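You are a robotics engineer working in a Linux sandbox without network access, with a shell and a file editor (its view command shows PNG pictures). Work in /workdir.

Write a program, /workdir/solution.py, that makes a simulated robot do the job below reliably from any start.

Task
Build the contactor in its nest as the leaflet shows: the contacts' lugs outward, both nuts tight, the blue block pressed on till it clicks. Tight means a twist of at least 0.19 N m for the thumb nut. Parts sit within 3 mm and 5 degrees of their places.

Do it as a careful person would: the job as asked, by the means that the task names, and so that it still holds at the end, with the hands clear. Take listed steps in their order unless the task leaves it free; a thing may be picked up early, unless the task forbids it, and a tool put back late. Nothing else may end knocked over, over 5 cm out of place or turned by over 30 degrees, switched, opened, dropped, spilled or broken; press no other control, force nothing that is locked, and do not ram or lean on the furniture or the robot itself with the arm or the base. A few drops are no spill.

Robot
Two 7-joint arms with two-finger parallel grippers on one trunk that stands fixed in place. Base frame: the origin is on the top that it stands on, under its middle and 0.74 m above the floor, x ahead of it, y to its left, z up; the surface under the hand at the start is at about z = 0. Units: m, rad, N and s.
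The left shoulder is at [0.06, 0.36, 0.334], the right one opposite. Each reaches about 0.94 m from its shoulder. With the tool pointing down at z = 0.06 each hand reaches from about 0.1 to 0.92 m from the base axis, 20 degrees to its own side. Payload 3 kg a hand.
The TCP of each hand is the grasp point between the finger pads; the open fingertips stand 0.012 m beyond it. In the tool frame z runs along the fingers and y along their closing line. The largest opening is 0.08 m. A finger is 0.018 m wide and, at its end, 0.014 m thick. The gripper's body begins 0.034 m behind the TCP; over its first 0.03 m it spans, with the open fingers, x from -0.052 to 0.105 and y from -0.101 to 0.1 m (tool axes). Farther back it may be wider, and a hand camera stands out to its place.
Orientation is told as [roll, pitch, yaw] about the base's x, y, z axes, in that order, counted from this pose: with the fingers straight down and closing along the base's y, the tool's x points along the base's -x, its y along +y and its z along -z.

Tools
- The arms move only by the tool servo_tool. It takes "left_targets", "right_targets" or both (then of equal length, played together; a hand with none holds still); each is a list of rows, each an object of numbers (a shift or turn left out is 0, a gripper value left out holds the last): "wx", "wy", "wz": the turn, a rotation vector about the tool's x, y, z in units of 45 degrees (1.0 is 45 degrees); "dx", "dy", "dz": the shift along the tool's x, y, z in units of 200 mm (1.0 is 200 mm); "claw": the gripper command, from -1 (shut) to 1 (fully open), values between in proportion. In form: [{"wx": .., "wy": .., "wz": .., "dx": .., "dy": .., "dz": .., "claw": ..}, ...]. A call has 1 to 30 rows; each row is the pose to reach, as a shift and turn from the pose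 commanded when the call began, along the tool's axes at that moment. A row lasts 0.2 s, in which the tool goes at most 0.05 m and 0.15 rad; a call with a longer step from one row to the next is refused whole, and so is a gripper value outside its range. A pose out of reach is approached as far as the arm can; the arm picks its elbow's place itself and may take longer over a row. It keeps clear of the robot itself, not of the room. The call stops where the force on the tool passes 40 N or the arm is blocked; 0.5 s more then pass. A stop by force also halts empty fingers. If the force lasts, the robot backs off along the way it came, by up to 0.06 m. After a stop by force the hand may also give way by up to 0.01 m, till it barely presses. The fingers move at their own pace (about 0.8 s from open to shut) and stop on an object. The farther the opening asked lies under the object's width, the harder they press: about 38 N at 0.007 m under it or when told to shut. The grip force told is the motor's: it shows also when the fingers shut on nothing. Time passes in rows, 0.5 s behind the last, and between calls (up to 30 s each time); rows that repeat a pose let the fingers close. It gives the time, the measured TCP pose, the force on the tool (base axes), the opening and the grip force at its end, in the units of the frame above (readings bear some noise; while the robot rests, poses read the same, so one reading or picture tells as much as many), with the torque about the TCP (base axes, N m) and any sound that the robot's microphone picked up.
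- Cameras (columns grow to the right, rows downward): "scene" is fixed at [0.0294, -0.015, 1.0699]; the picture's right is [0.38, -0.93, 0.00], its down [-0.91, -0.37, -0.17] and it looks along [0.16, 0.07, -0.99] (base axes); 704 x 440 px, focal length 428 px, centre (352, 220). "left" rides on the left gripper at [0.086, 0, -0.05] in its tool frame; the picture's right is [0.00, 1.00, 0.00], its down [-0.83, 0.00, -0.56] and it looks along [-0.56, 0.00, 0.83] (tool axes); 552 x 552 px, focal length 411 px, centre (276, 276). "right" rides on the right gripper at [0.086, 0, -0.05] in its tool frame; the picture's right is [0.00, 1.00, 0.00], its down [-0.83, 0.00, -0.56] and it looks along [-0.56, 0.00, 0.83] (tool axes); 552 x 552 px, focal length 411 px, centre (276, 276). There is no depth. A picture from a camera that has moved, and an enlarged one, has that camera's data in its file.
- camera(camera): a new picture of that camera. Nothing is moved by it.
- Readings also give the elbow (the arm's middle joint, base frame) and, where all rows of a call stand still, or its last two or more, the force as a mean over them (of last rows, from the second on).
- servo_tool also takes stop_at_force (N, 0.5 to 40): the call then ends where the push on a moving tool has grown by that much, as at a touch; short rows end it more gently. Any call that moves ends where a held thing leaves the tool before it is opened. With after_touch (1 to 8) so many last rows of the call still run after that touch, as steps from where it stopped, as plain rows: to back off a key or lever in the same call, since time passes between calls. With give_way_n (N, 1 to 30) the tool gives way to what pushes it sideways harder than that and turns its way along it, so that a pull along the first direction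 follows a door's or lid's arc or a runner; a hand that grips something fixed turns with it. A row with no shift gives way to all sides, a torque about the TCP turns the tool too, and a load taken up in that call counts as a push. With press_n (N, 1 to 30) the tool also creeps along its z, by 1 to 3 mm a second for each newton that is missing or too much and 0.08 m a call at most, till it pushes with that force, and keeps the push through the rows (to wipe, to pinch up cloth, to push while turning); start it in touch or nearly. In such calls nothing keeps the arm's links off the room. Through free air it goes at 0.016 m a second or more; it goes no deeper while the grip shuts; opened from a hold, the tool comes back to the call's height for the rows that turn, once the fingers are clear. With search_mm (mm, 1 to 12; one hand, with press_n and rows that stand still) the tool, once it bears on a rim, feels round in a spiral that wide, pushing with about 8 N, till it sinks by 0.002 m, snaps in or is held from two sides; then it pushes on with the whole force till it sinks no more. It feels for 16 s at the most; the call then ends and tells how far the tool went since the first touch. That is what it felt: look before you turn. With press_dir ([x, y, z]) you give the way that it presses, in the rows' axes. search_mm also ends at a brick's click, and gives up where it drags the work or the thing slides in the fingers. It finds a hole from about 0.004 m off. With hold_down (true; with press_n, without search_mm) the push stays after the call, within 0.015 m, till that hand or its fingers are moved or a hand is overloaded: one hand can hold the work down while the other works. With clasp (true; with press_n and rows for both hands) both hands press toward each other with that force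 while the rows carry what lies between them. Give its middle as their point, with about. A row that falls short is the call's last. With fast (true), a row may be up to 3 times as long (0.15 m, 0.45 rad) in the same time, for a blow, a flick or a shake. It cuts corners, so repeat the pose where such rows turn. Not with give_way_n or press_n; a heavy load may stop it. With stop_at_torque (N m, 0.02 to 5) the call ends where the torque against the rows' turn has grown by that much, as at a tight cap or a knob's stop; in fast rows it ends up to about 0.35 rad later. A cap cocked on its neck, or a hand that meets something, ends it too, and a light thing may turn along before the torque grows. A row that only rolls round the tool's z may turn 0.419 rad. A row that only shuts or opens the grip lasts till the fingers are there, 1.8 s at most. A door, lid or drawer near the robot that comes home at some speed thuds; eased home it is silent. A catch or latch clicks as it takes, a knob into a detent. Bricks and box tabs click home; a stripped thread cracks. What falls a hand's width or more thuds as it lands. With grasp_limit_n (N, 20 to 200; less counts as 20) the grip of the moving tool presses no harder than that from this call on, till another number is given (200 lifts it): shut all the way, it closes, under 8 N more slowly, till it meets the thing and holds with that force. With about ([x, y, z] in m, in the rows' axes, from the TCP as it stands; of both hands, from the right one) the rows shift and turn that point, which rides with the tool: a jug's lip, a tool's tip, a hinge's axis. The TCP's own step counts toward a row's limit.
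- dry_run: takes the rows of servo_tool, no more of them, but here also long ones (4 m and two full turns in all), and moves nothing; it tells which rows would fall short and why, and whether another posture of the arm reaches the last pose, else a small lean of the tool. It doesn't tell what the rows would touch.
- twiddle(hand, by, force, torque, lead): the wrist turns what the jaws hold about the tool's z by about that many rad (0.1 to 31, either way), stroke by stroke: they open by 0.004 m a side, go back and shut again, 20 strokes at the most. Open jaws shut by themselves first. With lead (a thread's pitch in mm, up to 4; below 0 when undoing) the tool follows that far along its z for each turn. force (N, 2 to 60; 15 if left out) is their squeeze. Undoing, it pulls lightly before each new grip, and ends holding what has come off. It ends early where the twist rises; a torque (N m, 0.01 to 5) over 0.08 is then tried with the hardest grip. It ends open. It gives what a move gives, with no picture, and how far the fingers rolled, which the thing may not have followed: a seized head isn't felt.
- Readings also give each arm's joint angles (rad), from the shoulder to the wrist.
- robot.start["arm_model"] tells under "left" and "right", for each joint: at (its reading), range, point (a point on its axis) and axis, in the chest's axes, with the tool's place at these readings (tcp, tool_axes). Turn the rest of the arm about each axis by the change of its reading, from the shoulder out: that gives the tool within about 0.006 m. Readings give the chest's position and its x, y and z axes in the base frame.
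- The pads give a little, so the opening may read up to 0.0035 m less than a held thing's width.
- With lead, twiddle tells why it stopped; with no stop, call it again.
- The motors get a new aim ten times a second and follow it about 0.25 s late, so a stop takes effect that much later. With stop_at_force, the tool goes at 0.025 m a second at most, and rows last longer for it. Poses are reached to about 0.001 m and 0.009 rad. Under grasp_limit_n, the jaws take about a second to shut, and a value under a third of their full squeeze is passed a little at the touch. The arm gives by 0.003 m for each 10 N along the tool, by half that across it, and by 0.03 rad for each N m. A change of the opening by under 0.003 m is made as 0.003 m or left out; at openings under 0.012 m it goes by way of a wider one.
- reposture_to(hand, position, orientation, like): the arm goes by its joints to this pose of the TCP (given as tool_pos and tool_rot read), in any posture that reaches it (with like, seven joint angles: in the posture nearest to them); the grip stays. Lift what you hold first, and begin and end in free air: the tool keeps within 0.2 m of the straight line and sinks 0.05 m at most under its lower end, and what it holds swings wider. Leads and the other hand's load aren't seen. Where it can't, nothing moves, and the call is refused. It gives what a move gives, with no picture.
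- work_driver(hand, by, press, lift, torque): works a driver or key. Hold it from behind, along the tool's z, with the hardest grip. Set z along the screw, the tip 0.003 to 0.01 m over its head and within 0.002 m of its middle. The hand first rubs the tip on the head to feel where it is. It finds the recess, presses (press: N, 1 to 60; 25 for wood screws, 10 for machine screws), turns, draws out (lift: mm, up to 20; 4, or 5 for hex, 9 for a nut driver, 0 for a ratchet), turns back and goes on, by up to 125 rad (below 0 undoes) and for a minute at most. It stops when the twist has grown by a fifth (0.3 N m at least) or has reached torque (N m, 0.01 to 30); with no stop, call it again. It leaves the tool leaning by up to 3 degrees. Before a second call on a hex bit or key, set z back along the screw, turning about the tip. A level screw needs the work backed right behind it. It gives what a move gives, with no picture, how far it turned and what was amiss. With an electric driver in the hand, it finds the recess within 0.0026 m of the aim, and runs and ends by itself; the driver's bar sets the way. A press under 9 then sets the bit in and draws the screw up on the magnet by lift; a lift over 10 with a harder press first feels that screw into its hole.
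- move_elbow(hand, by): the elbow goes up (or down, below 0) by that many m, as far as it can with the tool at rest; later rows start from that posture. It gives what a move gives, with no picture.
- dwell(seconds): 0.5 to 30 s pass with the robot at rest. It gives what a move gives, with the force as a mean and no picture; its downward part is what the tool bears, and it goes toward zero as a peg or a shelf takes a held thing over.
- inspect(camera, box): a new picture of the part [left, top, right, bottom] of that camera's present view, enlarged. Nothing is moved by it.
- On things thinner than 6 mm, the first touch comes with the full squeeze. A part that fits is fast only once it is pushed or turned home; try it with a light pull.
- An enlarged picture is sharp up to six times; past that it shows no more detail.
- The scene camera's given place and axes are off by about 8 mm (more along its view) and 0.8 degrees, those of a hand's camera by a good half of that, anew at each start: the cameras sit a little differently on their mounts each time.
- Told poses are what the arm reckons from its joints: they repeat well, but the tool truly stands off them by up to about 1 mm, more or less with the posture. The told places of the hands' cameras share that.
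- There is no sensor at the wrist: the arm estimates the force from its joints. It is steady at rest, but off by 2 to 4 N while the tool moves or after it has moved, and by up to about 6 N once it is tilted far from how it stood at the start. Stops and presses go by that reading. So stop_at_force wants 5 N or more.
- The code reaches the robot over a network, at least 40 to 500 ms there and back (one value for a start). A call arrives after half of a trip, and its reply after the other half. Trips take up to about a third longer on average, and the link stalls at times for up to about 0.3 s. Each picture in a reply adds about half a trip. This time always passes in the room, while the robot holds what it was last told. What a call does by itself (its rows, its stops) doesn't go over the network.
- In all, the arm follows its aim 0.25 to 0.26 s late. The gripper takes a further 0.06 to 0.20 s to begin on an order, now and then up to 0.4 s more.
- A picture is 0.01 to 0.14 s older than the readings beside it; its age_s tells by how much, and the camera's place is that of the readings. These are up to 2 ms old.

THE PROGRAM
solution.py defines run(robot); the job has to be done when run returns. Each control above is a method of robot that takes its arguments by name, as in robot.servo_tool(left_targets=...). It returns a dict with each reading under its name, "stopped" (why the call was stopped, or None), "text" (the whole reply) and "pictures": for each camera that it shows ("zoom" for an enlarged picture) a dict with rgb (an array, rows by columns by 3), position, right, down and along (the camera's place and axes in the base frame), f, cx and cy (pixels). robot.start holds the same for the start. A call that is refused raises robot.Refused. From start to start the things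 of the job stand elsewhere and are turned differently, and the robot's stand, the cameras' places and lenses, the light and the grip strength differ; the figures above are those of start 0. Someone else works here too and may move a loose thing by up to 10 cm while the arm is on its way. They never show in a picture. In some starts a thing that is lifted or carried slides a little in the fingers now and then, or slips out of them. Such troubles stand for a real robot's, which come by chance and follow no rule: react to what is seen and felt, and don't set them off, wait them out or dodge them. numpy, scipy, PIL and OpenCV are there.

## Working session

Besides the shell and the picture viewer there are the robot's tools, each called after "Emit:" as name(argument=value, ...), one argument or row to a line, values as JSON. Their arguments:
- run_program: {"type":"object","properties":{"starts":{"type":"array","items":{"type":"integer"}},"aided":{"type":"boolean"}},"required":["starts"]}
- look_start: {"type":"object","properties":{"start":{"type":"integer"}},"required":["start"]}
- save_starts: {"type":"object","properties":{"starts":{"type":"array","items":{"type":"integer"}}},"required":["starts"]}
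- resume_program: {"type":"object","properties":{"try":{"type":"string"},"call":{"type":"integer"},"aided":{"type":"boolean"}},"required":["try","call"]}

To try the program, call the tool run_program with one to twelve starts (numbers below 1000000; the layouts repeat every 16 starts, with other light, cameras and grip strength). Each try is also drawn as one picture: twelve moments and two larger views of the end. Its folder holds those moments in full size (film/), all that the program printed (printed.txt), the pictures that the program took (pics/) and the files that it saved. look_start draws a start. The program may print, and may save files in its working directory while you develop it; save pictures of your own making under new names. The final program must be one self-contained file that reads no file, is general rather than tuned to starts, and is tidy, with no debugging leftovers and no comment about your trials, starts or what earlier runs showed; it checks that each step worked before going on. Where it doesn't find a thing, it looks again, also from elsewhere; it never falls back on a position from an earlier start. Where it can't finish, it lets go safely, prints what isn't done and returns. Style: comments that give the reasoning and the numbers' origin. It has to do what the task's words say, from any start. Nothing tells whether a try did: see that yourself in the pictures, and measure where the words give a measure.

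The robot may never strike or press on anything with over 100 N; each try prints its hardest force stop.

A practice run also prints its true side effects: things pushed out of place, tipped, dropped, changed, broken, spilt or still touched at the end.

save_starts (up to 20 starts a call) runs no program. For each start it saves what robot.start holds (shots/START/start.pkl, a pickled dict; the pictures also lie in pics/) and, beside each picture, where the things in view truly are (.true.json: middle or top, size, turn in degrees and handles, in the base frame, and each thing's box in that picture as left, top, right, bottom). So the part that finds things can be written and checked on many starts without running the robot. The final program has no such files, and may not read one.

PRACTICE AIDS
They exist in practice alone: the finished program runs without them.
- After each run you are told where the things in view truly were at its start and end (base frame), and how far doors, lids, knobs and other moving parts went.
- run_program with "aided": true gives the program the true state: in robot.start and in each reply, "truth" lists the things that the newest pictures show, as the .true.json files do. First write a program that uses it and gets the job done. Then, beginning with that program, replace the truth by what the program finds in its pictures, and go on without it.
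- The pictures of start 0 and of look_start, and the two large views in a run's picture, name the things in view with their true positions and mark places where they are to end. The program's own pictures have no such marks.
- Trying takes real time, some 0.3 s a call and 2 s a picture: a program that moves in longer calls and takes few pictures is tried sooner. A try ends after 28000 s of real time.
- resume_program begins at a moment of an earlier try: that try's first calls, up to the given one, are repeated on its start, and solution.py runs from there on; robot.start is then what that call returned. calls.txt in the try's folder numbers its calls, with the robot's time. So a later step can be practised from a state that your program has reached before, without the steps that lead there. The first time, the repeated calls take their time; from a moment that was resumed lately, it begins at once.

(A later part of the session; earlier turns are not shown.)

```bash
cd /workdir && cat src/70_plan* 
```

```text
# --------------------------------------------------------- seats and grips

# Each step of the leaflet: the part; what it is set on; how high over its seat it first meets a pin or
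# wall, and how high it is clear of all near it (mm); and its seats in the frame (x, y, z in mm, and degrees).
Step = namedtuple("Step", "kind base entry clear seats")
STEPS = [
    Step("coil", "frame", 34, 48, [(0, 0, 12, 0)]),
    Step("spring", "frame", 6, 22, [(0, 0, 39.9, 0)]),
    Step("carrier", "frame", 5, 68, [(0, 0, 54.5, 0)]),
    Step("rail", "frame", 8, 34, [(0, y, 66, 0) for y in (-30, 30)]),
    Step("contact", "rail", 12, 28, [(x, y, 75.9, yaw) for y, yaw in ((-30, 0), (30, 180)) for x in (-30, 0, 30)]),
    Step("bridge", "carrier", 11.5, 26, [(x, 0, 82.9, 0) for x in (-30, 0, 30)]),
    Step("chute", "frame", 44, 58, [(0, 0, 75.9, 0)]),
    Step("nut", "frame", 12, 26, [(x, 0, 107.8, 0) for x in (-58, 58)]),
    Step("block", "chute", 7, 24, [(0, 0, 107.8, 0)]),
]
STEP_OF = {step.kind: step for step in STEPS}
FASTENED = ("nut", "block")     # these take a twist or a push; the others sit by their weight

# Where a part is pinched: x and y on the part, the closing line's direction (degrees), the width
# there, and the heights of the fingertips and of the top of the pinched faces.  The first list
# leaves room for the fingers at the seat, the best first; the second is only good for fetching.
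PINCHES = {
    "coil": ([(0, 0, 90, 42, 21, 28), (6, 0, 90, 42, 22, 28)], []),
    "spring": ([(0, 0, 90, 31.6, 4, 14)], []),
    "carrier": ([(0, 0, 90, 17.8, 16, 28)], [(0, 0, 0, 73.8, 16, 28), (30, 0, 90, 17.8, 16, 28), (30, 0, 0, 5, 31.5, 38)]),
    # Across its width a finger would land on the carrier, so a rail goes by its outer studs.
    "rail": ([(0, 0, 0, 65, 15.5, 21)], [(x, 0, 90, 25.9, 3, 10) for x in (0, 30, 55)] + [(30, 0, 0, 5, 16, 21)]),
    # The lug is the only grip that leaves room for the neighbours; the tips stay over the stud.
    "contact": ([(0, -16.5, 90, 2.9, 12, 19)], [(0, -14, 0, 20.8, 2.5, 19)]),
    "bridge": ([(0, 0, 90, 45.8, 5, 11), (0, 0, 0, 15.8, 5.5, 11), (0, 13, 0, 15.8, 5.5, 11)], []),
    "chute": ([(0, 0, 90, 49.9, 22, 32)], [(55, 0, 90, 49.9, 15, 32), (0, 0, 0, 22, 34, 39)]),
    "nut": ([(0, 0, 90, 24.4, 6, 14)], []),
    "block": ([(0, 0, 90, 32, 12, 26), (0, 0, 0, 39.8, 12, 26)], []),
}
# Leans of the hand about its closing line; below 0 the camera goes up.  Steep ones reach in by an arm's foot.
LEANS = (0, -15, 15, -30, 27, -40, -48, -55, -60)
# How far a part may be let slide down its stud or post where the fingers cannot follow, in mm.
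DROPS = {"coil": (0, 2), "contact": (2, 3), "bridge": (2.5, 4.5, 6.5)}

# The most that a hand can lean either way with its fingertips near the mat.  A part that is turned
# through the 80 degrees between them is well past its tipping point, and falls the rest of the way.
TURN_OVER = {30: -50, -50: 30}

# T: the hand's pose in the part's frame.  width: 0 where the pads will turn the part as they shut.
# leaves: the part's pose over a spot as it is let go there.  rest: how it then lies.
Grip = namedtuple("Grip", "T width opening cost leaves rest")
# target: the part's pose at the end.  drop: how far over its seat it is let go; None where it goes on the mat.
Plan = namedtuple("Plan", "arm part grip target drop", defaults=(None, None))


def symmetries(kind):
    return [flat(yaw=angle * DEG) for angle in range(0, 360, PERIODS[kind] or 20)]


@lru_cache(None)
def pinching(lean, tips):
    """A leaning hand with its pads' middle (8 mm past the TCP) over the origin, and its fingertips' height (mm).

    They are as low as asked, unless that would bring the palm within 4 mm of the mat.
    """
    axes = turn(y=lean * DEG)
    corner = 12 * axes[2, 2] + 9 * abs(axes[0, 2])
    height = max(tips + corner, 4 - (PALM @ axes[2]).min() / MM)
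    return pose(np.array([8 * axes[0, 2], 0, height]) * MM, axes), height - corner


def jaws_for(width):
    """Under 12 mm the jaws would go by way of a wider opening anyway."""
    return min(WIDE, max(15, width + 10))


@lru_cache(None)
def upright_grips(kind, fetching):
    """All grips on an upright part; for fetching the hand may also lean, about its closing line."""
    seating, others = PINCHES[kind]
    found = {}
    for rank, (x, y, line, width, tips, top) in enumerate(seating + others * fetching):
        for lean in LEANS if fetching else (0,):
            hand, lowest = pinching(lean, tips)
            for twin, side in itertools.product(symmetries(kind), BOTH) if lowest <= top - 5 else ():
                T = twin @ flat(x * MM, y * MM, 0, (line + 90 * side) * DEG) @ hand
                grip = Grip(T, width, jaws_for(width), 0.6 * rank + abs(lean) / 20, np.eye(4), 0)
                found[(np.round(T, 4) + 0.0).tobytes()] = grip
    return list(found.values())


@lru_cache(None)
def turning_grips(kind, number):
    """The grips that can turn a fallen part back."""
    rest, found = rests(kind)[number], []
    twins = symmetries(kind) if abs(rest.T[2, 2]) > 0.95 else [np.eye(4)]
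    for side, (lean, after) in itertools.product(BOTH, TURN_OVER.items()):
        heading = flat(*rest.point[:2] * MM, 0, np.arctan2(*rest.axis[1::-1]) + side * 90 * DEG)
        if (after - lean) * (heading[:3, 1] @ rest.axis) < 0:
            T = inv(rest.T) @ heading @ pinching(lean, max(2.5, rest.point[2] - 8))[0]
            hand = heading @ pinching(after, 2.5)[0]
            leaves = grounded(kind, (hand @ inv(T))[:3, :3])
            leaves = raised(leaves, max(0.0, (hand - leaves @ T)[2, 3]))
            found += [Grip(twin @ T, rest.width, jaws_for(rest.width), 0, leaves @ inv(twin), rest.back) for twin in twins]
    return found


def closing_lines(kind, axes):
    """Level directions in which jaws can shut on a part that is turned like this.

    Gives each one's heading, and the turn that squares the part up between the pads.
    """
    ring = [turn(z=angle * DEG)[0] for angle in range(0, 360, 90 if PERIODS[kind] else 10)]
    small, found = norm(SHAPES[kind].high - SHAPES[kind].low) < 0.07, []
    for line, skew in itertools.product(np.array([*ring, (0, 0, 1), (0, 0, -1)]) @ axes.T, span(small, 20 * DEG)):
        heading = np.arctan2(line[1], line[0]) + skew
        # Of three square axes, one is always within 36 degrees of level.
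        found += [(heading, np.cross(line, turn(z=heading)[:, 0]))] * bool(abs(line[2]) < 0.6)
    return {round(heading / DEG / 10) % 36: (heading, squaring)
            for heading, squaring in sorted(found, key=lambda pair: -norm(pair[1]))}.values()


def pinched(hand, points, half=10, depth=-1):
    """The middle and the width (mm) of those points that lie between the pads, so far from their middle line and tips."""
    x, y, z = carry(inv(hand), points).T / MM
    y = y[(abs(x) < half) & (z > depth - 12) & (z < (6 if depth > 0 else 34))]
    return ((y.min() + y.max()) / 2, np.ptp(y)) if len(y) else (0, 0)


@lru_cache(None)
def rough_grips(kind, number, attitude):
    """Grips that fetch a part as it is turned (a rotation vector), worked out from its shape."""
    shape, lying, found = SHAPES[kind], grounded(kind, turn(*attitude)), {}
    points, middle = carry(lying, np.vstack([shape.points, *shape.hulls])), carry(lying, shape.middle)
    for heading, squaring in closing_lines(kind, lying[:3, :3]):
        square, skewed = ((points - middle) @ turn(*share * squaring).T + middle for share in (1, -0.5))
        base = flat(yaw=heading - 90 * DEG)
        length = np.ptp(points @ base[:3, 0])
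        heights = [2.5, *np.arange(5, points[:, 2].max() / MM - 4, 5)]
        for lean, tips, x in itertools.product(LEANS, heights, span(4, length / 9)):
            hand = base @ flat(x) @ pinching(lean, tips)[0]
            width, (centre, room) = pinched(hand, square)[1], pinched(hand, points)
            # The part would be squeezed out if its widest place were not well on the pads,
            # or if it could also get narrower by turning the wrong way.
            if (2.5 < width < pinched(hand, square, 5, 4)[1] + 0.4 and room < WIDE - 6
                    and pinched(hand, skewed)[1] - room > 0.25 * (room - width) - 0.1):
                T = inv(lying) @ hand @ flat(y=centre * MM)
                cost = 6 + abs(lean) / 20 + abs(x) / 0.015 + norm(squaring) / (10 * DEG) + tips / 20 + (tips < 5)
                found[T.tobytes()] = Grip(T, width * (norm(squaring) < 5 * DEG), jaws_for(room), cost, lying, number)
    return list(found.values())


def grips(part, fetching=True):
    """The usual grips on a part.  Only an upright one can go straight to its seat."""
    if part.askew():
        return []
    return turning_grips(part.kind, part.rest()) * fetching if part.rest() else upright_grips(part.kind, fetching)


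def all_grips(part):
    attitude = untwist(flat(yaw=-yaw_of(part.stance())) @ part.T)[3:]
    return grips(part) + rough_grips(part.kind, part.rest(), tuple(np.round(attitude, 2)))


def strain_cost(strain):
    """Near the limit it rises steeply, as a dry run is then likely to fail."""
    return 1.5 * strain ** 4 + 80 * max(0.0, strain - 0.93)


def picks(relief, arm, T, choice):
    """The grips that an arm has reach and room for on a part at T, each with its cost."""
    if not choice:
        return
    hands = np.array([T @ grip.T for grip in choice])
    strains = np.maximum(arm.strain(hands), arm.strain(raised(hands, 0.045)))
    for grip, hand, strain in zip(choice, hands, strains):
        tightness = relief.tightness(arm, hand, grip.opening) if strain <= UTMOST else None
        if tightness is not None:
            yield grip.cost + tightness + strain_cost(strain), grip


def seatings(relief, arm, kind, grip, seat):
    """The ways to set a part that is held by this grip on a seat, each with its cost, pose and drop."""
    for twin in symmetries(kind):
        hand = seat @ twin @ grip.T
        strain = arm.strain([hand, raised(hand, 0.08)]).max()
        for drop in DROPS.get(kind, (0,)) if strain <= 1 else ():
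            tightness = relief.tightness(arm, raised(hand, drop * MM), release(grip))
            if tightness is not None:
                yield tightness + 0.5 * drop + strain_cost(strain), seat @ twin, drop * MM
                break


def release(grip):
    return min(grip.opening, max(13, (grip.width or WIDE) + 6))


def direct_plans(relief, arm, part, seats):
    """Plans that take a part straight to one of these seats, each with its cost."""
    for cost, grip in picks(relief, arm, part.T, grips(part, False)):
        for seat in seats:
            for more, target, drop in seatings(relief, arm, part.kind, grip, seat):
                spin = abs(wrap(yaw_of(target) - yaw_of(part.T)))
                yield cost + more + 0.2 * spin, Plan(arm, part, grip, target, drop)


def first(plans):
    return next((plan for plan in plans if plan), None)


def cheapest(rated, count=None):
    return [plan for _, plan in sorted(rated, key=rating_of)[:count]]


def free_spots(relief, kind, near, shunned):
    """Poses on bare mat between the arms' feet, where the mat is sure to be: roomy and near ones first.

    shunned lists places to keep away from, each with its distance.
    """
    x, y = np.meshgrid(np.arange(0.12, 0.5, 0.02), np.arange(-0.32, 0.33, 0.02))
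    spots = np.c_[x.ravel(), y.ravel()]
    for place, distance in shunned:
        spots = spots[norm(spots - place[:2], axis=1) > distance]
    cells = np.round((spots - relief.FIRST) / MM).astype(int)
    room = cv2.distanceTransform(np.uint8(relief.grown[0] == 0), cv2.DIST_L2, 3)[cells[:, 1], cells[:, 0]] * MM
    shape = SHAPES[kind]
    order = np.argsort(0.1 * norm(spots - near[:2], axis=1) - np.minimum(room, 0.05 + shape.high[0]))
    poses = (flat(*spots[i], 0, angle * DEG) for i in order[:120:4] for angle in range(0, 360, 30))
    return [T for T in poses if relief.under(carry(T, shape.points[::4]), 12).max() == 0]
```

```bash
cd /workdir && cat src/80_bench* 
```

```text
# --------------------------------------------------- knowing what is where

DOWN = -34.28 * DEG         # the lean at which a hand's camera looks straight down
# Where the camera goes to survey the mat: x, y and height.  The first four cover it;
# the rest see past the arms' feet, the post and the frame, and out to the arms' reach.
STATIONS = [(0.28, 0.45, 0.55), (0.28, 0.15, 0.55), (0.28, -0.15, 0.55), (0.28, -0.45, 0.55),
            (0.16, -0.1, 0.42), (0.45, -0.15, 0.5), (0.45, -0.6, 0.5), (0.16, -0.65, 0.5),
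            (0.16, 0.1, 0.42), (0.45, 0.15, 0.5), (0.45, 0.6, 0.5), (0.16, 0.65, 0.5)]
CLOSER = [(x, y, 0.33) for y in span(4, 0.15) for x in (0.2, 0.42)]      # for what those have not shown


def viewpoint(point, yaw, distance, lean=0.0):
    """The hand's pose from which its camera looks at a point."""
    axes = turn(z=yaw) @ turn(y=lean)
    return pose(point - axes @ (CAMERA[:3, 3] + distance * CAMERA[:3, 2]), axes)


def round_about(point, yaw, distance):
    """Viewpoints of a point, beginning with those that are nearest to this heading and distance."""
    return (viewpoint(point, yaw + roll, distance + more, lean)
            for roll in (0, 0.7, -0.7, 1.5, -1.5) for more in (0, 0.07) for lean in (-15 * DEG, DOWN))


class Bench:
    """What stands where, and the ways of the arms among it."""

    def __init__(self, robot):
        self.robot = robot
        self.arms = [Arm(robot, hand) for hand in ("left", "right")]
        self.frame = self.nest = self.leaflet = None
        self.plinth = Thing("plinth", np.eye(4))
        self.loose, self.placed = [], []
        self.fallen = set()     # the kinds of which a part may lie another way up

    @property
    def assembly(self):
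        return [self.frame, self.nest, *self.placed] if self.frame else []

    @property
    def fixed(self):
        return [*self.assembly, self.plinth] + [self.leaflet] * bool(self.leaflet)

    def relief(self):
        return Relief(self.fixed + self.loose)

    def besides(self, part):
        return self.fixed + [other for other in self.loose if other is not part]

    def crowded(self, part):
        """Whether another thing stands within 4 mm of a part."""
        return Relief(self.besides(part)).under(carry(part.T, part.shape.points), 4).max() > 0

    def at_frame(self, point):
        return norm(point[:2] - self.frame.T[:2, 3]) < 0.1

    def wanted(self):
        """How many of each kind have still to be built in."""
        return Counter({step.kind: len(step.seats) for step in STEPS}) - Counter(part.kind for part in self.placed)

    def missing(self):
        return self.wanted() - Counter(part.kind for part in self.loose)

    def travel(self, arm, goal, opening=None, load=None, relief=None):
        """Takes the hand to goal by a clear way, if there is one that the arm can follow."""
        self.clear_for(arm)
        way = (relief or self.relief()).route(arm, arm.aim, goal, load)
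        if way is None or not arm.can(thinned(way), opening):
            return False
        arm.move(way, opening)
        arm.aim = arm.told()        # the robot rounds each aim, and that would add up
        return True

    def look_from(self, arm, poses):
        """A view from the first of these poses that the hand has reach and ample room for, or None."""
        relief = self.relief()
        for T in poses:
            if arm.strain([T])[0] < 1 and relief.tightness(arm, T, WIDE) == 0 and self.travel(arm, T, WIDE, None, relief):
                return arm.look()
        return None

    def park(self, arm):
        if not arm.parked:
            way = self.relief().route(arm, arm.aim, arm.home)
            if way is not None and arm.can(thinned(way)):
                arm.move(way)
            else:       # going by its joints, the hand may sink 0.05 m; the leaflet is 0.27 m high
                arm.rise(max(0.0, 0.4 - arm.aim[2, 3]))
            arm.unwind()

    def clear_for(self, arm):
        for other in self.arms:
            if other is not arm:
                self.park(other)

    def survey(self, stations):
        for x, y, height in stations:
            arm = self.arms[int(y < 0)]
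            if self.travel(arm, viewpoint((x, y, 0), np.pi, height, DOWN), WIDE):
                yield arm.look_closely()

    def take_stock(self):
        """Finds the frame and the leaflet, gauges the cameras on the frame, and then finds the parts."""
        for arm in self.arms:
            arm.rise(max(0.0, 0.4 - arm.aim[2, 3]))
            arm.unwind()
        views, stands = [], []
        for view in self.survey(STATIONS):
            views.append(view)
            stands += find(view, ["stand"], [])
            self.leaflet = find_leaflet(views) if len(views) >= 4 else None
            if self.leaflet and max(stands, key=rating_of, default=(0,))[0] > 0.45:
                break
        else:
            raise Trouble("the frame or the leaflet is not to be seen")
        T = max(stands, key=rating_of)[1].T
        self.frame, self.nest = Thing("frame", T), Thing("nest", T)
        for arm in reversed(self.arms):
            self.gauge(arm)
        for view in views:
            view.T = view.told @ view.arm.mount
        self.leaflet = find_leaflet(views) or self.leaflet
        fit(views, {self.leaflet: spread(4, 4, 0, 0, 0, 1.5)}, reaches=(8, 6, 4, 3))
        self.merge(found for view in views for found in find(view, self.wanted(), self.fixed))
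        self.search(self.wanted(), STATIONS[4:])

    def gauge(self, arm):
        """Measures how the camera truly sits on the hand, from views of the frame from all round."""
        middle = carry(self.frame.T, (0, 0, 0.04))
        outward = np.r_[unit(middle[:2] - arm.shoulder[:2]), 0]
        inward = np.arctan2(-outward[1], -outward[0])
        for rolls in ((80, 10, -70, -150), (-120, -40, 40, 100)):
            views = [self.look_from(arm, (viewpoint(middle + shift * outward, inward + arm.side * roll * DEG, distance + more)
                                          for shift in (0, 0.05, 0.1) for more in (0, 0.06)))
                     for roll, distance in zip(rolls, (0.33, 0.26, 0.33, 0.26))]
            views, stand = list(filter(None, views)), Thing("stand", self.frame.T)
            mount, sureness = calibrated(views, stand)
            if sureness > 0.45:
                break
        else:
            raise Trouble(f"the {arm.hand} camera could not be gauged on the frame")
        arm.mount = arm.mount @ mount
        self.frame.T = self.nest.T = stand.T
        fit(views, {self.frame: spread(0.7, 0.7, 0, 0, 0, 0.7), self.nest: spread(0.7, 0.7, 0, 0, 0, 0.7)})

    def merge(self, finds):
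        """Adds the best rated finds to the loose parts; a second find in the same place is the same part."""
        for rating, part in sorted(finds, key=rating_of, reverse=True):
            near = any(other.shape.near(carry(inv(other.T), part.middle()), 6 * MM) for other in self.loose)
            if not near and (rating > 0.6 or rating > 0.45 and part.kind in self.missing()):
                self.loose.append(part)

    def note(self, view, held=()):
        """Brings the loose parts up to date with a picture: forgets those that are gone, adds those that have come.

        Gives those that it shows to be still there.
        """
        around, sure, doubted = [*self.fixed, *held], [], []
        signs = evidence(view, around)
        for part in [part for part in self.loose if view.inside(view.project(part.corners())).all() and not part.propped()]:
            trial = Thing(part.kind, part.T)
            sureness = settle(view, trial, [*self.besides(part), *held], 5)
            filled, _, colour = likeness(view, trial, signs)
            if filled > 0.75 and colour > 0.5 and sureness > 0.4:
                part.T = trial.T if MM * view.scale(part.T[:3, 3]) > 1.2 else part.T
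                sure.append(part)
            elif np.mean(signs[silhouette(view, [part]) > 0] == 0) < 0.15:      # not merely hidden
                self.loose.remove(part)
                doubted += [part] * bool(likeness(view, part, signs)[0] > 0.2)
        self.merge(find(view, self.wanted(), around + self.loose, self.fallen))
        # Where something still stands and nothing better was found, the old part is kept.
        self.merge((0.5, part) for part in doubted)
        return sure

    def reconsider(self, view, part):
        """Judges anew, from close by, which way up a part lies."""
        for rating, thing in find(view, [part.kind], self.besides(part), self.fallen):
            change = inv(part.T) @ thing.T
            turned = min(norm(untwist(change @ twin)[3:]) for twin in symmetries(part.kind)) > 15 * DEG
            if rating > 0.6 and turned and part.shape.near(carry(change, part.shape.middle), 6 * MM):
                part.T = thing.T

    def search(self, kinds, stations=STATIONS):
        """Looks over the mat till no part of these kinds is missing; says whether that came about."""
        looks = self.survey(stations)
        while set(kinds) & set(self.missing()):
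            view = next(looks, None)
            if view is None:
                return False
            self.note(view)
        return True

    def nooks(self, near):
        """Where a falling part may have been caught, the nearest first: at the loose parts, round the frame and on it."""
        points = [np.r_[point[:2], 0.015] for point in (near, *(part.middle() for part in self.loose))]
        points += list(carry(self.frame.T, [(0, 0, 0.05), (0, 0, 0.097), *((0.08 * s, 0, 0.015) for s in BOTH),
                                            *((0, 0.06 * s, 0.015) for s in BOTH)]))
        chosen = []
        for point in sorted(points, key=lambda point: norm(point - near)):
            chosen += [point] * all(norm(point - other) > 0.045 for other in chosen)
        return chosen

    def close_views(self, point):
        """Views of a point from three sides; none if neither hand gets at least two."""
        for arm in sorted(self.arms, key=lambda arm: -arm.side * point[1]):
            inward = np.arctan2(*(arm.shoulder - point)[1::-1])
            views = list(filter(None, (self.look_from(arm, round_about(point, inward + arm.side * roll * DEG, 0.2))
                                       for roll in (35, -45, -125))))
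            if len(views) > 1:
                return views
        return []

    def hunt(self, kind, points):
        """Looks closely round these points for a part that may lie on or against others; says whether it found one."""
        for point in points:
            views = self.close_views(point)
            for view in views * bool(self.at_frame(point)):
                self.register(view)
            known = [thing for thing in self.fixed + self.loose if norm(thing.middle() - point) < 0.25]
            sureness, part = find_propped(views, kind, point, known)
            if sureness > 0.5:
                if not part.propped():
                    part.T = flat(*part.stance()[:2, 3], 0, yaw_of(part.stance())) @ rests(kind)[part.rest()].T
                self.loose.append(part)
                return True
        return False

    def find_again(self, kind, arm):
        """Looks for a part that has got lost: under the hand first, and then everywhere."""
        self.fallen.add(kind)
        before, (x, y), nooks = list(self.loose), arm.aim[:2, 3], self.nooks(arm.aim[:3, 3])
        self.note(arm.look())
        if not (self.search([kind], [(max(x, 0.16), y, 0.35)]) or self.hunt(kind, nooks[:2])):
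            self.search([kind]) or self.hunt(kind, nooks[2:]) or self.search([kind], CLOSER)
        for part in [part for part in self.loose if part.kind == kind and part not in before and not part.propped()]:
            if self.crowded(part):      # from above, a part that leans on its neighbour may seem to lie flat
                self.loose.remove(part)
                self.hunt(kind, [part.middle()]) or self.loose.append(part)

    def register(self, view, held=()):
        """Corrects a view by the assembly, so that it tells places on the frame truly; gives the assembly's support."""
        told, riders, landmarks = view.T, [*view.fingers, *held], self.assembly
        inside, everything = [inv(told) @ thing.T for thing in riders], [*landmarks, *held]
        # The arm stands off its told pose by a few millimetres, differently in each posture.
        play = spread(1.5, 1.5, 1.5, 0.12, 0.12, 0.12)

        def place(T):
            view.T = T
            for thing, relative in zip(riders, inside):
                thing.T = T @ relative

        def aligned(T):
            place(T)
            fit([view], dict.fromkeys(landmarks), held, (2.5, 1.8, 1.2, 0.9), play)
            marks = np.concatenate([borne_out(view, thing, everything) for thing in landmarks])
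            return marks.sum() / max(len(marks), 100), view.T

        sureness, T = aligned(view.arm.slack @ told)
        if sureness < 0.65:
            place(told)
            plainest = max(landmarks, key=lambda thing: len(view.visible(thing, everything)))
            poses = plainest.T @ lattice(span(5, 1.3), span(5, 1.3), span(1, 2), 0, 0, 0)
            sighting = best_fit(view, plainest, poses, play, [thing for thing in everything if thing is not plainest], 0.7)[1]
            sureness, T = max((sureness, T), aligned(plainest.T @ inv(sighting) @ told), key=rating_of)
        if sureness > 0.45:
            place(T)
            settled = {part: spread(0.3, 0.3, 0.2, 0.2, 0.2, 0.3) for part in self.placed}
            fit([view], {self.frame: None, self.nest: spread(0.3, 0.3, 0, 0, 0, 0.2), **settled}, held,
                (1.2, 0.9, 0.7, 0.5), play)
            view.arm.slack = view.T @ inv(told)
        place(view.arm.slack @ told)
        return sureness
```

```bash
cd /workdir && sed -n 1,300p src/90_job* 
```

```text
# ---------------------------------------------------------------- planning

def hover(plan):
    """Where the hand waits over a part: the fingertips some 50 mm up, over any loose part."""
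    hand = plan.part.T @ plan.grip.T
    return raised(hand, max(0.065, plan.part.top() + 0.025) - hand[2, 3])


def offer(plan):
    """Where the hand first holds a part over its target."""
    return raised(plan.target @ plan.grip.T, (25 if plan.drop is None else STEP_OF[plan.part.kind].clear) * MM)


def set_downs(relief, plan, spots):
    """The plan, completed with each of these spots that it has room for; each with its cost and the spot's number."""
    yaw = yaw_of(plan.part.T @ plan.grip.T)
    for number, spot in enumerate(spots):
        target = spot @ plan.grip.leaves
        for cost, _ in picks(relief, plan.arm, target, [plan.grip]):
            yield cost + 0.3 * abs(wrap(yaw_of(target @ plan.grip.T) - yaw)), number, plan._replace(target=target, drop=None)


def load(kind, inside):
    return carry(inside, SHAPES[kind].points[::6])


class Planner(Bench):
    """Chooses which arm takes which part, how, and where to."""

    def __init__(self, robot):
        super().__init__(robot)
        self.failures = Counter()       # grips that went wrong, so that others are tried next
        self.shunned = []               # spots that turned out not to be bare

    def open_seats(self, step):
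        seats = [self.frame.T @ flat(x * MM, y * MM, z * MM, yaw * DEG) for x, y, z, yaw in step.seats]
        taken = [part.seat[:3, 3] for part in self.placed if part.kind == step.kind]
        return [seat for seat in seats if all(norm(seat[:3, 3] - place) > 0.01 for place in taken)]

    def relief_for(self, step, others=()):
        """The bench as it will be when a step begins."""
        built = [Thing(earlier.kind, seat) for earlier in STEPS[:STEPS.index(step)] for seat in self.open_seats(earlier)]
        return Relief([*self.fixed, *built, *others])

    def handicap(self, arm, grip):
        """Changing arms costs a little; a grip that has failed, more."""
        return 0.7 * arm.parked + 1.5 * self.failures[arm, grip.T.tobytes()]

    def reaches(self, arm, part, grip, relief):
        """Tries a grip on a part in a dry run."""
        self.clear_for(arm)
        there = relief.route(arm, arm.aim, hover(Plan(arm, part, grip)))
        return there and arm.can([*thinned(there), part.T @ grip.T], grip.opening)

    def workable(self, plan, relief):
        """Tries the whole of a plan in a dry run."""
        arm, grip = plan.arm, plan.grip
        self.clear_for(arm)
        there = relief.route(arm, arm.aim, hover(plan))
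        over = there and relief.route(arm, hover(plan), offer(plan), load(plan.part.kind, inv(grip.T)))
        return over and arm.can([*thinned(there), plan.part.T @ grip.T, hover(plan), *thinned(over), plan.target @ grip.T],
                                grip.opening)

    def choose(self, rated, relief, count=30):
        """The cheapest plan that its arm can carry out."""
        plans = cheapest(((cost + self.handicap(plan.arm, plan.grip), plan) for cost, plan in rated), count)
        for arm in dict.fromkeys(plan.arm for plan in plans):
            for plan in plans:
                if plan.arm is arm and self.workable(plan, relief):
                    return plan
        return None

    def seating_plan(self, parts):
        """A plan that takes one of these parts straight to a seat."""
        relief, seats = self.relief(), self.open_seats(STEP_OF[parts[0].kind])
        return self.choose((pair for arm in self.arms for part in parts for pair in direct_plans(relief, arm, part, seats)),
                           relief)

    def fetch_plan(self, part, choice, shunned=()):
        """A plan that sets a part down where it can be taken straight to its seat, or that turns a fallen one back."""
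        step, relief = STEP_OF[part.kind], self.relief()
        rated = [(cost + self.handicap(arm, grip), (arm, grip)) for arm in self.arms
                 for cost, grip in picks(relief, arm, part.T, choice(part))]
        if not rated:
            return None
        others = [other for other in self.loose if other is not part]
        without, later, seats = Relief(self.fixed + others), self.relief_for(step, others), self.open_seats(step)
        spots = free_spots(without, part.kind, part.T[:3, 3], [*self.shunned, *shunned])

        @lru_cache(None)
        def worth(number, rest):
            ahead = Thing(part.kind, spots[number] @ rests(part.kind)[rest].T)
            return min((cost for arm in self.arms for cost, _ in
                        (picks(without, arm, ahead.T, grips(ahead)) if rest else direct_plans(later, arm, ahead, seats))),
                       default=99)

        for arm, grip in cheapest(rated, 100):
            if self.reaches(arm, part, grip, relief):
                plans = ((cost + worth(number, grip.rest), plan)
                         for cost, number, plan in set_downs(without, Plan(arm, part, grip), spots))
                plan = self.choose(itertools.islice((pair for pair in plans if pair[0] < 99), 30), relief, 8)
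                if plan:
                    return plan
        return None

    def unblocking_plan(self, part, choice):
        """A plan that fetches away a neighbour which stands in the way of a good grip on a part."""
        alone = Relief([*self.fixed, part])
        neighbours = {other: Relief([other]) for other in self.loose
                      if other is not part and norm(other.T[:2, 3] - part.T[:2, 3]) < 0.3}
        rated = []
        for arm in self.arms:
            for cost, grip in picks(alone, arm, part.T, choice(part)):
                blockers = [other for other, relief in neighbours.items()
                            if relief.tightness(arm, part.T @ grip.T, grip.opening) is None]
                rated += [(cost + len(blockers), (arm, grip, blockers))] * bool(blockers)
        # A leaning hand takes up to 0.25 m of room.
        fetch = lru_cache(None)(lambda other: self.fetch_plan(other, choice, [(part.T[:3, 3], 0.27)]))
        return first(fetch(other) for arm, grip, blockers in cheapest(rated, 40)
                     if self.reaches(arm, part, grip, alone) for other in blockers)

    def freeing_plan(self, parts):
        """A plan that moves one of these parts, or what is in its way; the usual grips are tried first."""
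        return first(planner(part, choice) for choice in (grips, all_grips)
                     for planner in (self.fetch_plan, self.unblocking_plan) for part in parts)

    def hemmed_in(self, part):
        """Whether the growing contactor would take the room that a hand needs for this part."""
        step = STEP_OF[part.kind]
        if STEPS.index(step) <= 3 or norm(part.T[:2, 3] - self.frame.T[:2, 3]) > 0.22:
            return False
        later = self.relief_for(step, [part])
        return not any(any(picks(later, arm, part.T, grips(part, False))) for arm in self.arms)


# ----------------------------------------------------------------- the job

# The aims, in the hand's x and y, of one try after another to seat a part.  The camera looks slantwise along x,
# and is least sure that way: a held part stands some 0.3 mm nearer to it than it seems.  Bores have 0.6 mm of play.
SHIFTS = (np.array([(0, 0), (0, 0), (-0.9, 0), (0.9, 0), (0, -0.8), (0, 0.8)]) - (0.3, 0)) * MM


class Job(Planner):
    def __init__(self, robot):
        super().__init__(robot)
        self.plan = None        # the plan being carried out
        self.inside = None      # its part's pose in the hand's frame, while it is held
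        self.imprint = None     # how its edges showed when it was taken

    # -- taking and setting down

    def sight(self, view, part):
        """Brings a part's pose up to date; says whether the view showed enough to tell that, or that it is gone."""
        if part.propped():
            if self.at_frame(part.middle()):
                self.register(view, [Thing(part.kind, part.T)])
            poses = lattice(span(2, 1.5), span(2, 1.5), 0, 0, 0, 0) @ part.T
            sureness, T = best_fit(view, part, poses, spread(1, 1, 0.5, 1, 1, 1), self.besides(part), 0.75)
            part.T = T if sureness > 0.45 else part.T
            return sureness > 0.45
        sure = part in self.note(view)
        if part in self.loose and part.kind in self.fallen:
            self.reconsider(view, part)
        return sure or part not in self.loose

    def stand_over(self, plan):
        if not self.travel(plan.arm, hover(plan), plan.grip.opening):
            raise Trouble(f"no clear way to the {plan.part.kind}")
        return plan.arm.look()

    def approach(self, plan):
        """Brings the open fingers round a part, after a look.  Gives False where it is not as the plan took it to be."""
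        arm, part, grip = plan.arm, plan.part, plan.grip
        planned = part.T

        def as_planned():
            return (part in self.loose and norm(untwist(inv(planned) @ part.T) / spread(8, 8, 8, 8, 8, 8)) < 1
                    and self.relief().tightness(arm, part.T @ grip.T, grip.opening) is not None)

        view = self.stand_over(plan)
        if not self.sight(view, part):      # a leaning hand has a long part half out of its view
            wider = self.look_from(arm, round_about(part.middle(), yaw_of(arm.aim), 0.24))
            if wider:
                self.sight(wider, part)
                view = self.stand_over(plan) if as_planned() else wider
        for last in (False, False, True):
            if not as_planned():
                return False
            hand = part.T @ grip.T
            goal = arm.eased(arm.corrected(arm.seen(view), hand), (1, 2, 3))    # the jaws have 5 mm to spare
            sideways = norm(goal[:2, 3] - arm.aim[:2, 3])
            arm.move([raised(goal, max(0.0, part.top() + 0.018 - hand[2, 3]))])
            if sideways < 3 * MM or last:
                break
            view = arm.look()
            self.sight(view, part)
        if arm.feel(goal, 4 * MM):
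            if arm.aim[2, 3] - goal[2, 3] > 2 * MM:
                raise Trouble(f"the fingers met something over the {part.kind}")
            arm.rise(2 * MM)        # tips that bear on something would drag as they shut
        return True

    def measure_grip(self, plan):
        """The pads have squared the part up, and it still lies where it lay: the best time to measure it."""
        view, kind = plan.arm.look(), plan.part.kind
        if plan.part.propped() and self.at_frame(plan.part.middle()):
            self.register(view, [Thing(kind, plan.part.T)])
        hand, planned = plan.arm.seen(view), plan.part.T @ plan.grip.T
        ground = flat(*hand[:2, 3], 0, yaw_of(hand))
        part = Thing(kind, ground @ inv(flat(*planned[:2, 3], 0, yaw_of(planned))) @ plan.part.T)
        poses = ground @ lattice(span(6, 1), span(2, 1), 0, 0, 0, 0) @ inv(ground) @ part.T
        sureness, part.T = best_fit(view, part, poses, part.freedom(1.5, 0.25, 2), self.assembly, 0.6)
        if sureness > 0.4:
            return inv(hand) @ part.T, imprint_of(view, part, self.assembly)
        if plan.drop is None:       # to be set down on the mat, it need not be known so well
            return inv(plan.grip.T), None
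        raise Trouble(f"the {kind} is not to be seen in the fingers")

    def grasp(self, plan):
        """Shuts the fingers, measures how the part lies in them, and lifts it."""
        arm, grip = plan.arm, plan.grip
        if arm.grip(0) or arm.opening < 1 or grip.width and abs(arm.opening - grip.width + 1) > 4:
            raise Trouble(f"the fingers closed to {arm.opening:.1f} mm on the {plan.part.kind}")
        self.inside, self.imprint = self.measure_grip(plan) if grip.width else (inv(grip.T), None)
        self.loose.remove(plan.part)
        arm.rise(0.04, 0.015)

    def gripping(self):
        return self.inside is not None and self.plan.arm.opening > max(1.0, self.plan.grip.width - 5)

    def held(self, view):
        """Measures how the part lies in the fingers now; gives it as a thing in that view."""
        hand, others = view.arm.seen(view), self.assembly
        part = Thing(self.plan.part.kind, hand @ self.inside, self.imprint)
        if not self.gripping():
            raise Trouble(f"the {part.kind} has slipped out of the fingers")
        if self.imprint is not None and len(view.visible(part, others)) > 0.4 * len(view.visible(part, ())):
            if follow(view, part, others) < 0.35:
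                self.imprint = None
                raise Trouble(f"the {part.kind} has turned in the fingers")
            self.inside = inv(hand) @ part.T
        return part

    def bring(self, plan):
        if not self.travel(plan.arm, offer(plan), load=load(plan.part.kind, self.inside)):
            raise Trouble(f"no clear way with the {plan.part.kind}")

    def let_go(self, plan):
        plan.arm.grip(release(plan.grip))
        self.inside = None
        plan.arm.rise(max(0.02, offer(plan)[2, 3] + 0.015 - plan.arm.aim[2, 3]), 0.015)

    def set_down(self, plan):
        """Sets the held part down on the mat, by touch."""
        arm, grip, relief = plan.arm, plan.grip, self.relief()
        self.bring(plan)
        view = arm.look()
        part = self.held(view)
        self.note(view, [part])
        landed = Thing(part.kind, plan.target @ inv(grip.leaves) @ rests(part.kind)[grip.rest].T)
        unknown = evidence(view, [*self.fixed, *self.loose, part])[silhouette(view, [landed]) > 0] > 0
        # A part whose pose in the fingers is not known may itself show as something unknown.
        if self.crowded(landed) or self.imprint is not None and unknown.sum() > 0.1 * unknown.size:
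            self.shunned.append((landed.T[:3, 3], 0.07))
            raise Trouble(f"the spot for the {part.kind} is not bare")
        hand = plan.target @ inv(self.inside)
        if relief.tightness(arm, hand, release(grip)) is None:      # no room to make up for a slide in the fingers
            hand = plan.target @ grip.T
        goal = arm.corrected(arm.seen(view), hand)
        arm.feel(raised(goal, 6 * MM), 4 * MM) or arm.feel(raised(goal, -1.5 * MM))
        self.let_go(plan)
        self.loose.append(landed)
        self.note(arm.look())

    # -- building in

    def base_of(self, plan):
        """The part that bears the plan's seat; None where the frame does."""
        bases = [part for part in self.placed if part.kind == STEP_OF[plan.part.kind].base]
        return min(bases, key=lambda part: norm(part.T[:3, 3] - plan.target[:3, 3]), default=None)

    def seat_of(self, plan):
        base = self.base_of(plan)
        return flat(*base.T[:3, 3], yaw_of(base.T)) @ inv(base.seat) @ plan.target if base else plan.target

    def compare(self, plan):
        """Looks; gives the view, the hand's pose, and the pose that would seat its part."""
        view = plan.arm.look()
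        if self.register(view, [Thing(plan.part.kind, plan.arm.seen(view) @ self.inside)]) < 0.3:
            raise Trouble("the frame is not to be seen where it stood")
        self.held(view)
        if tilt_of(self.inside) > 10 * DEG:     # the fingers would no longer fit in beside the seat
            raise Trouble(f"the {plan.part.kind} hangs askew in the fingers")
        return view, plan.arm.seen(view), self.seat_of(plan) @ inv(self.inside)

    def line_up(self, plan, heights, shift):
        """Comes down over the seat by stages, correcting at each; gives the aim that will seat the part."""
        arm = plan.arm
        for height in heights:
            _, now, wanted = self.compare(plan)
```

```bash
cd /workdir && sed -n 301,560p src/90_job* 
```

```text
            wanted = wanted @ flat(*shift)
            goal = arm.corrected(now, wanted)
            off, askew = norm((wanted @ self.inside - now @ self.inside)[:2, 3]), norm(untwist(inv(now) @ wanted)[3:])
            if now[2, 3] - wanted[2, 3] < heights[-1] + 1.5 * MM and off < 0.75 * MM and askew < 0.7 * DEG:
                break
            across = [raised(goal, arm.aim[2, 3] - goal[2, 3])] * bool(off > 2 * MM)
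            arm.move([*across, raised(goal, height)], stride=0.01, stop_at_force=2 * TOUCH)
        return goal

    def lower(self, plan, goal):
        """Goes down toward the seat by touch; gives how far the part is then seen to be over it."""
        step = STEP_OF[plan.part.kind]
        # The carrier rocks on its spring too lightly to be felt.  So a bridge first goes
        # just past its post's tip, and only goes on if the carrier is seen to have stayed put.
        rocks = step.base == "carrier"
        for height in [(step.entry - 4) * MM] * rocks + [plan.drop or -1 * MM]:
            stopped = plan.arm.feel(raised(goal, height))
            view, now, wanted = self.compare(plan)
            if rocks and support(view, self.base_of(plan), [*self.assembly, Thing(step.kind, now @ self.inside)]) < 0.45:
                return step.entry * MM
            if stopped:
                break
        return (now @ self.inside - wanted @ self.inside)[2, 3]

    def insert(self, plan):
        """Brings the held part onto its seat, till it is there by touch and by sight."""
        arm, step = plan.arm, STEP_OF[plan.part.kind]
        over = (step.entry + 2.5) * MM
        # A nut rests on the first turn of the thread, 4.5 mm up; the block on its catch, 1 mm up.
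        enough = {"nut": 7, "block": 2.5}.get(step.kind, 1.5) * MM + plan.drop
        for attempt, shift in enumerate(SHIFTS):
            goal = self.line_up(plan, [over + 5 * MM] * (attempt == 0) + [over] * 4, shift)
            left = self.lower(plan, goal)
            if left < enough:
                return
            arm.rise(goal[2, 3] + over - arm.aim[2, 3], 5 * MM)
        raise Trouble(f"the {step.kind} stops {left / MM:.0f} mm over its seat")

    def sitting(self, plan, view, heights):
        """For a part that was let go at its seat: its support and pose at each of these heights (mm)."""
        kind = plan.part.kind
        self.register(view, [Thing(kind, self.seat_of(plan))])
        # Its pin or walls leave a part about 0.6 mm of play.
        freedom, found = spread(0.6, 0.6, 0.3, 0.7, 0.7, 2 * bool(PERIODS[kind])), []
        for height in heights:
            part = Thing(kind, raised(self.seat_of(plan), height * MM))
            poses = part.T @ lattice(span(1, 0.8), span(1, 0.8), 0, 0, 0, 0)
            found.append(best_fit(view, part, poses, freedom, self.assembly, 0.5, 3))
        return found

    def centre_on_nut(self, plan):
        """Sets the open fingers level with the nut again, and round its axis; gives its height over the seat."""
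        arm = plan.arm
        for _ in range(3):
            view = arm.look()
            sureness, T = max(self.sitting(plan, view, range(7)), key=rating_of)
            if sureness > 0.5:
                hand = arm.seen(view)
                arm.move([arm.corrected(hand, flat(*T[:2, 3], T[2, 3] + plan.grip.T[2, 3], yaw_of(hand)))])
                return T[2, 3] - plan.target[2, 3]
            # The wrist turns toward the middle of its range, for a look from another side.
            arm.move([arm.aim @ flat(yaw=-0.7 * arm.side * np.sign(arm.wrists(arm.aim[None])[1][0]))])
        raise Trouble("a nut is not to be seen on its stud")

    def run_down(self, plan):
        """Runs the nut down its stud with a light twist."""
        arm, off_centre, self.inside = plan.arm, abs(self.inside[0, 3]), None
        if off_centre > 1.5 * MM:
            arm.grip(plan.grip.opening)
            self.centre_on_nut(plan)
        for _ in range(10):     # the thread takes 35 rad, and a call ends after some 15
            bound = arm.screw(31, 0.08, 15)
            down = self.centre_on_nut(plan) < 2 * MM
            if bound and down:
                return
            if bound:           # it has caught askew
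                arm.screw(-4, 0.3, 60)
        raise Trouble("a nut does not run down its stud")

    def tighten(self, plan):
        """Twists with the hardest grip till the wrist has twice felt well over the 0.19 N m asked."""
        felt = 0
        # The pads slip near 0.4 N m; a weak grip may have to do with less than 0.3.
        for torque in (0.3, 0.3, 0.3, 0.3, 0.26, 0.26, 0.26, 0.23, 0.23, 0.23):
            felt += plan.arm.screw(2, torque, 60)
            if felt == 2:
                return
            self.centre_on_nut(plan)
        raise Trouble("a nut does not get tight")

    def fasten(self, plan):
        try:
            self.run_down(plan)
            self.tighten(plan)
        except Trouble as trouble:      # a nut that is on its thread cannot be lifted off for a new start
            raise DeadEnd(trouble) from None

    def press(self, plan):
        for force in (20, 30, None):
            if any(word in sound for sound in plan.arm.sounds for word in ("snap", "click")):
                return
            if force:
                plan.arm.push(force)
        raise Trouble("the block does not click")

    def check(self, plan, done):
        """Books a part that has left the fingers, if it is seen to sit and nothing else is to be done to it.

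        One that hangs higher on its pin, or is not fastened, is loose again.
        """
        arm, kind, perched = plan.arm, plan.part.kind, []
        view = arm.look()
        for roll in (0.6, -1.2, 2, None):
            (sureness, T), *higher = found = self.sitting(plan, view, (0, 3.5, 6, 9, 12))
            perched.append(max(higher if done else found, key=rating_of))
            # The spring's bright wire shows its edges poorly.
            if done and sureness > max(0.45 if kind == "spring" else 0.55, perched[-1][0] - 0.05):
                part = Thing(kind, T)
                part.seat = plan.target
                self.placed.append(part)
                return True
            if roll:
                view = self.look_from(arm, round_about(plan.target[:3, 3], yaw_of(arm.aim) + roll, 0.18)) or arm.look()
        sureness, T = max(perched, key=rating_of)
        self.loose += [Thing(kind, T)] * (sureness > 0.55)
        return False

    def build_in(self, plan):
        kind = plan.part.kind
        self.bring(plan)
        plan.arm.sounds.clear()
        self.insert(plan)
        if kind == "nut":
            self.fasten(plan)
        if kind == "block":
            self.press(plan)
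        self.let_go(plan)
        if not self.check(plan, True):
            raise (DeadEnd if kind in FASTENED else Trouble)(f"the {kind} is not to be seen sitting in its place")

    # -- the order of work

    def carry_out(self, plan):
        self.plan = plan
        if self.approach(plan):
            self.grasp(plan)
            (self.set_down if plan.drop is None else self.build_in)(plan)
        else:
            self.failures[plan.arm, plan.grip.T.tobytes()] += 0.3
        self.plan = None

    def put_back(self):
        """Sets the held part down on the nearest free spot."""
        arm, kind, relief = self.plan.arm, self.plan.part.kind, self.relief()
        spots = free_spots(relief, kind, arm.aim[:3, 3], self.shunned)
        for plan in cheapest((cost, plan) for cost, _, plan in itertools.islice(set_downs(relief, self.plan, spots), 60)):
            way = relief.route(arm, arm.aim, offer(plan), load(kind, self.inside))
            if way and arm.can([*thinned(way), plan.target @ plan.grip.T]):
                return self.set_down(plan)
        raise Trouble(f"there is no spot to set the {kind} down")

    def back_off(self):
        """Takes the hand up clear after a setback; fingers that hold nothing open first."""
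        arm = self.plan.arm
        if not self.gripping():
            self.inside = None
            arm.grip(max(arm.opening, release(self.plan.grip)))
        arm.rise(max(0.0, (0.17 if self.at_frame(arm.aim[:3, 3]) else 0.07) - arm.aim[2, 3]), 0.01)

    def recover(self):
        """Frees the hand after a setback, and finds the part again."""
        plan, arm = self.plan, self.plan.arm
        self.failures[arm, plan.grip.T.tobytes()] += 1
        over_seat = self.inside is not None and plan.drop is not None and norm((arm.aim - offer(plan))[:2, 3]) < 0.03
        self.back_off()
        if self.gripping():
            self.put_back()
        elif not (over_seat and self.check(plan, plan.part.kind not in FASTENED)):
            self.loose = [part for part in self.loose if part is not plan.part]
            self.find_again(plan.part.kind, arm)
        self.plan = None

    def next_plan(self, step):
        """The next thing to do toward a step: to build a part in, to fetch one nearer, or to make room."""
        for arm in self.arms:
            if abs(arm.read("joint angles")[2]) > 1.3:      # the elbow has drifted aside
                self.park(arm)
        if not any(part.kind == step.kind for part in self.loose):
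            self.find_again(step.kind, min(self.arms, key=lambda arm: arm.parked))
        # First to go are parts that lie on others, and those that the contactor will hem in.
        plan = (self.freeing_plan([part for part in self.loose if part.propped() and part.kind != step.kind])
                or first(self.fetch_plan(part, grips) for part in self.loose if not self.placed and self.hemmed_in(part)))
        parts = [part for part in self.loose if part.kind == step.kind]
        if not parts:
            raise DeadEnd(f"no further {step.kind} is to be seen")
        parts = [part for part in parts if part.propped()] or parts
        plan = plan or self.seating_plan(parts) or self.freeing_plan(parts)
        if not plan:        # they are looked for anew, in case they were misjudged
            self.loose = [part for part in self.loose if part not in parts]
            raise Trouble(f"no {step.kind} can be taken from where it lies")
        return plan

    def add_part(self, step):
        """Works till one more part of this step sits."""
        count, setbacks = len(self.placed), 0
        for _ in range(40):
            try:
                self.recover() if self.plan else self.carry_out(self.next_plan(step))
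            except DeadEnd:
                raise
            except Trouble as trouble:
                print("Setback:", trouble)
                setbacks += 1
            if len(self.placed) > count:
                return
            if setbacks > 7:
                break
        raise Trouble(f"no further {step.kind} could be built in")

    def work(self):
        if not self.frame:
            self.take_stock()
        for step in STEPS:
            while self.open_seats(step):
                self.add_part(step)

    def withdraw(self):
        """Leaves nothing in the fingers, and takes both hands clear."""
        if self.plan:
            with suppress(Trouble):
                self.back_off()
                if self.gripping():
                    self.put_back()
        if self.gripping():     # it found no free spot: the part is lowered till it rests, where the hand is
            with suppress(Trouble):
                self.plan.arm.feel(raised(self.plan.arm.aim, -self.plan.arm.aim[2, 3]), 5 * MM)
            with suppress(Trouble):
                self.plan.arm.grip(release(self.plan.grip))
        for arm in self.arms:
            with suppress(Trouble):
                self.park(arm)


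def run(robot):
    job = Job(robot)
    try:
        job.work()
        print("The contactor is built.")
    except Trouble as trouble:
        print(f"Not finished: {trouble}.  Not built in:", ", ".join(f"{n} x {kind}" for kind, n in job.wanted().items()))
    job.withdraw()
```

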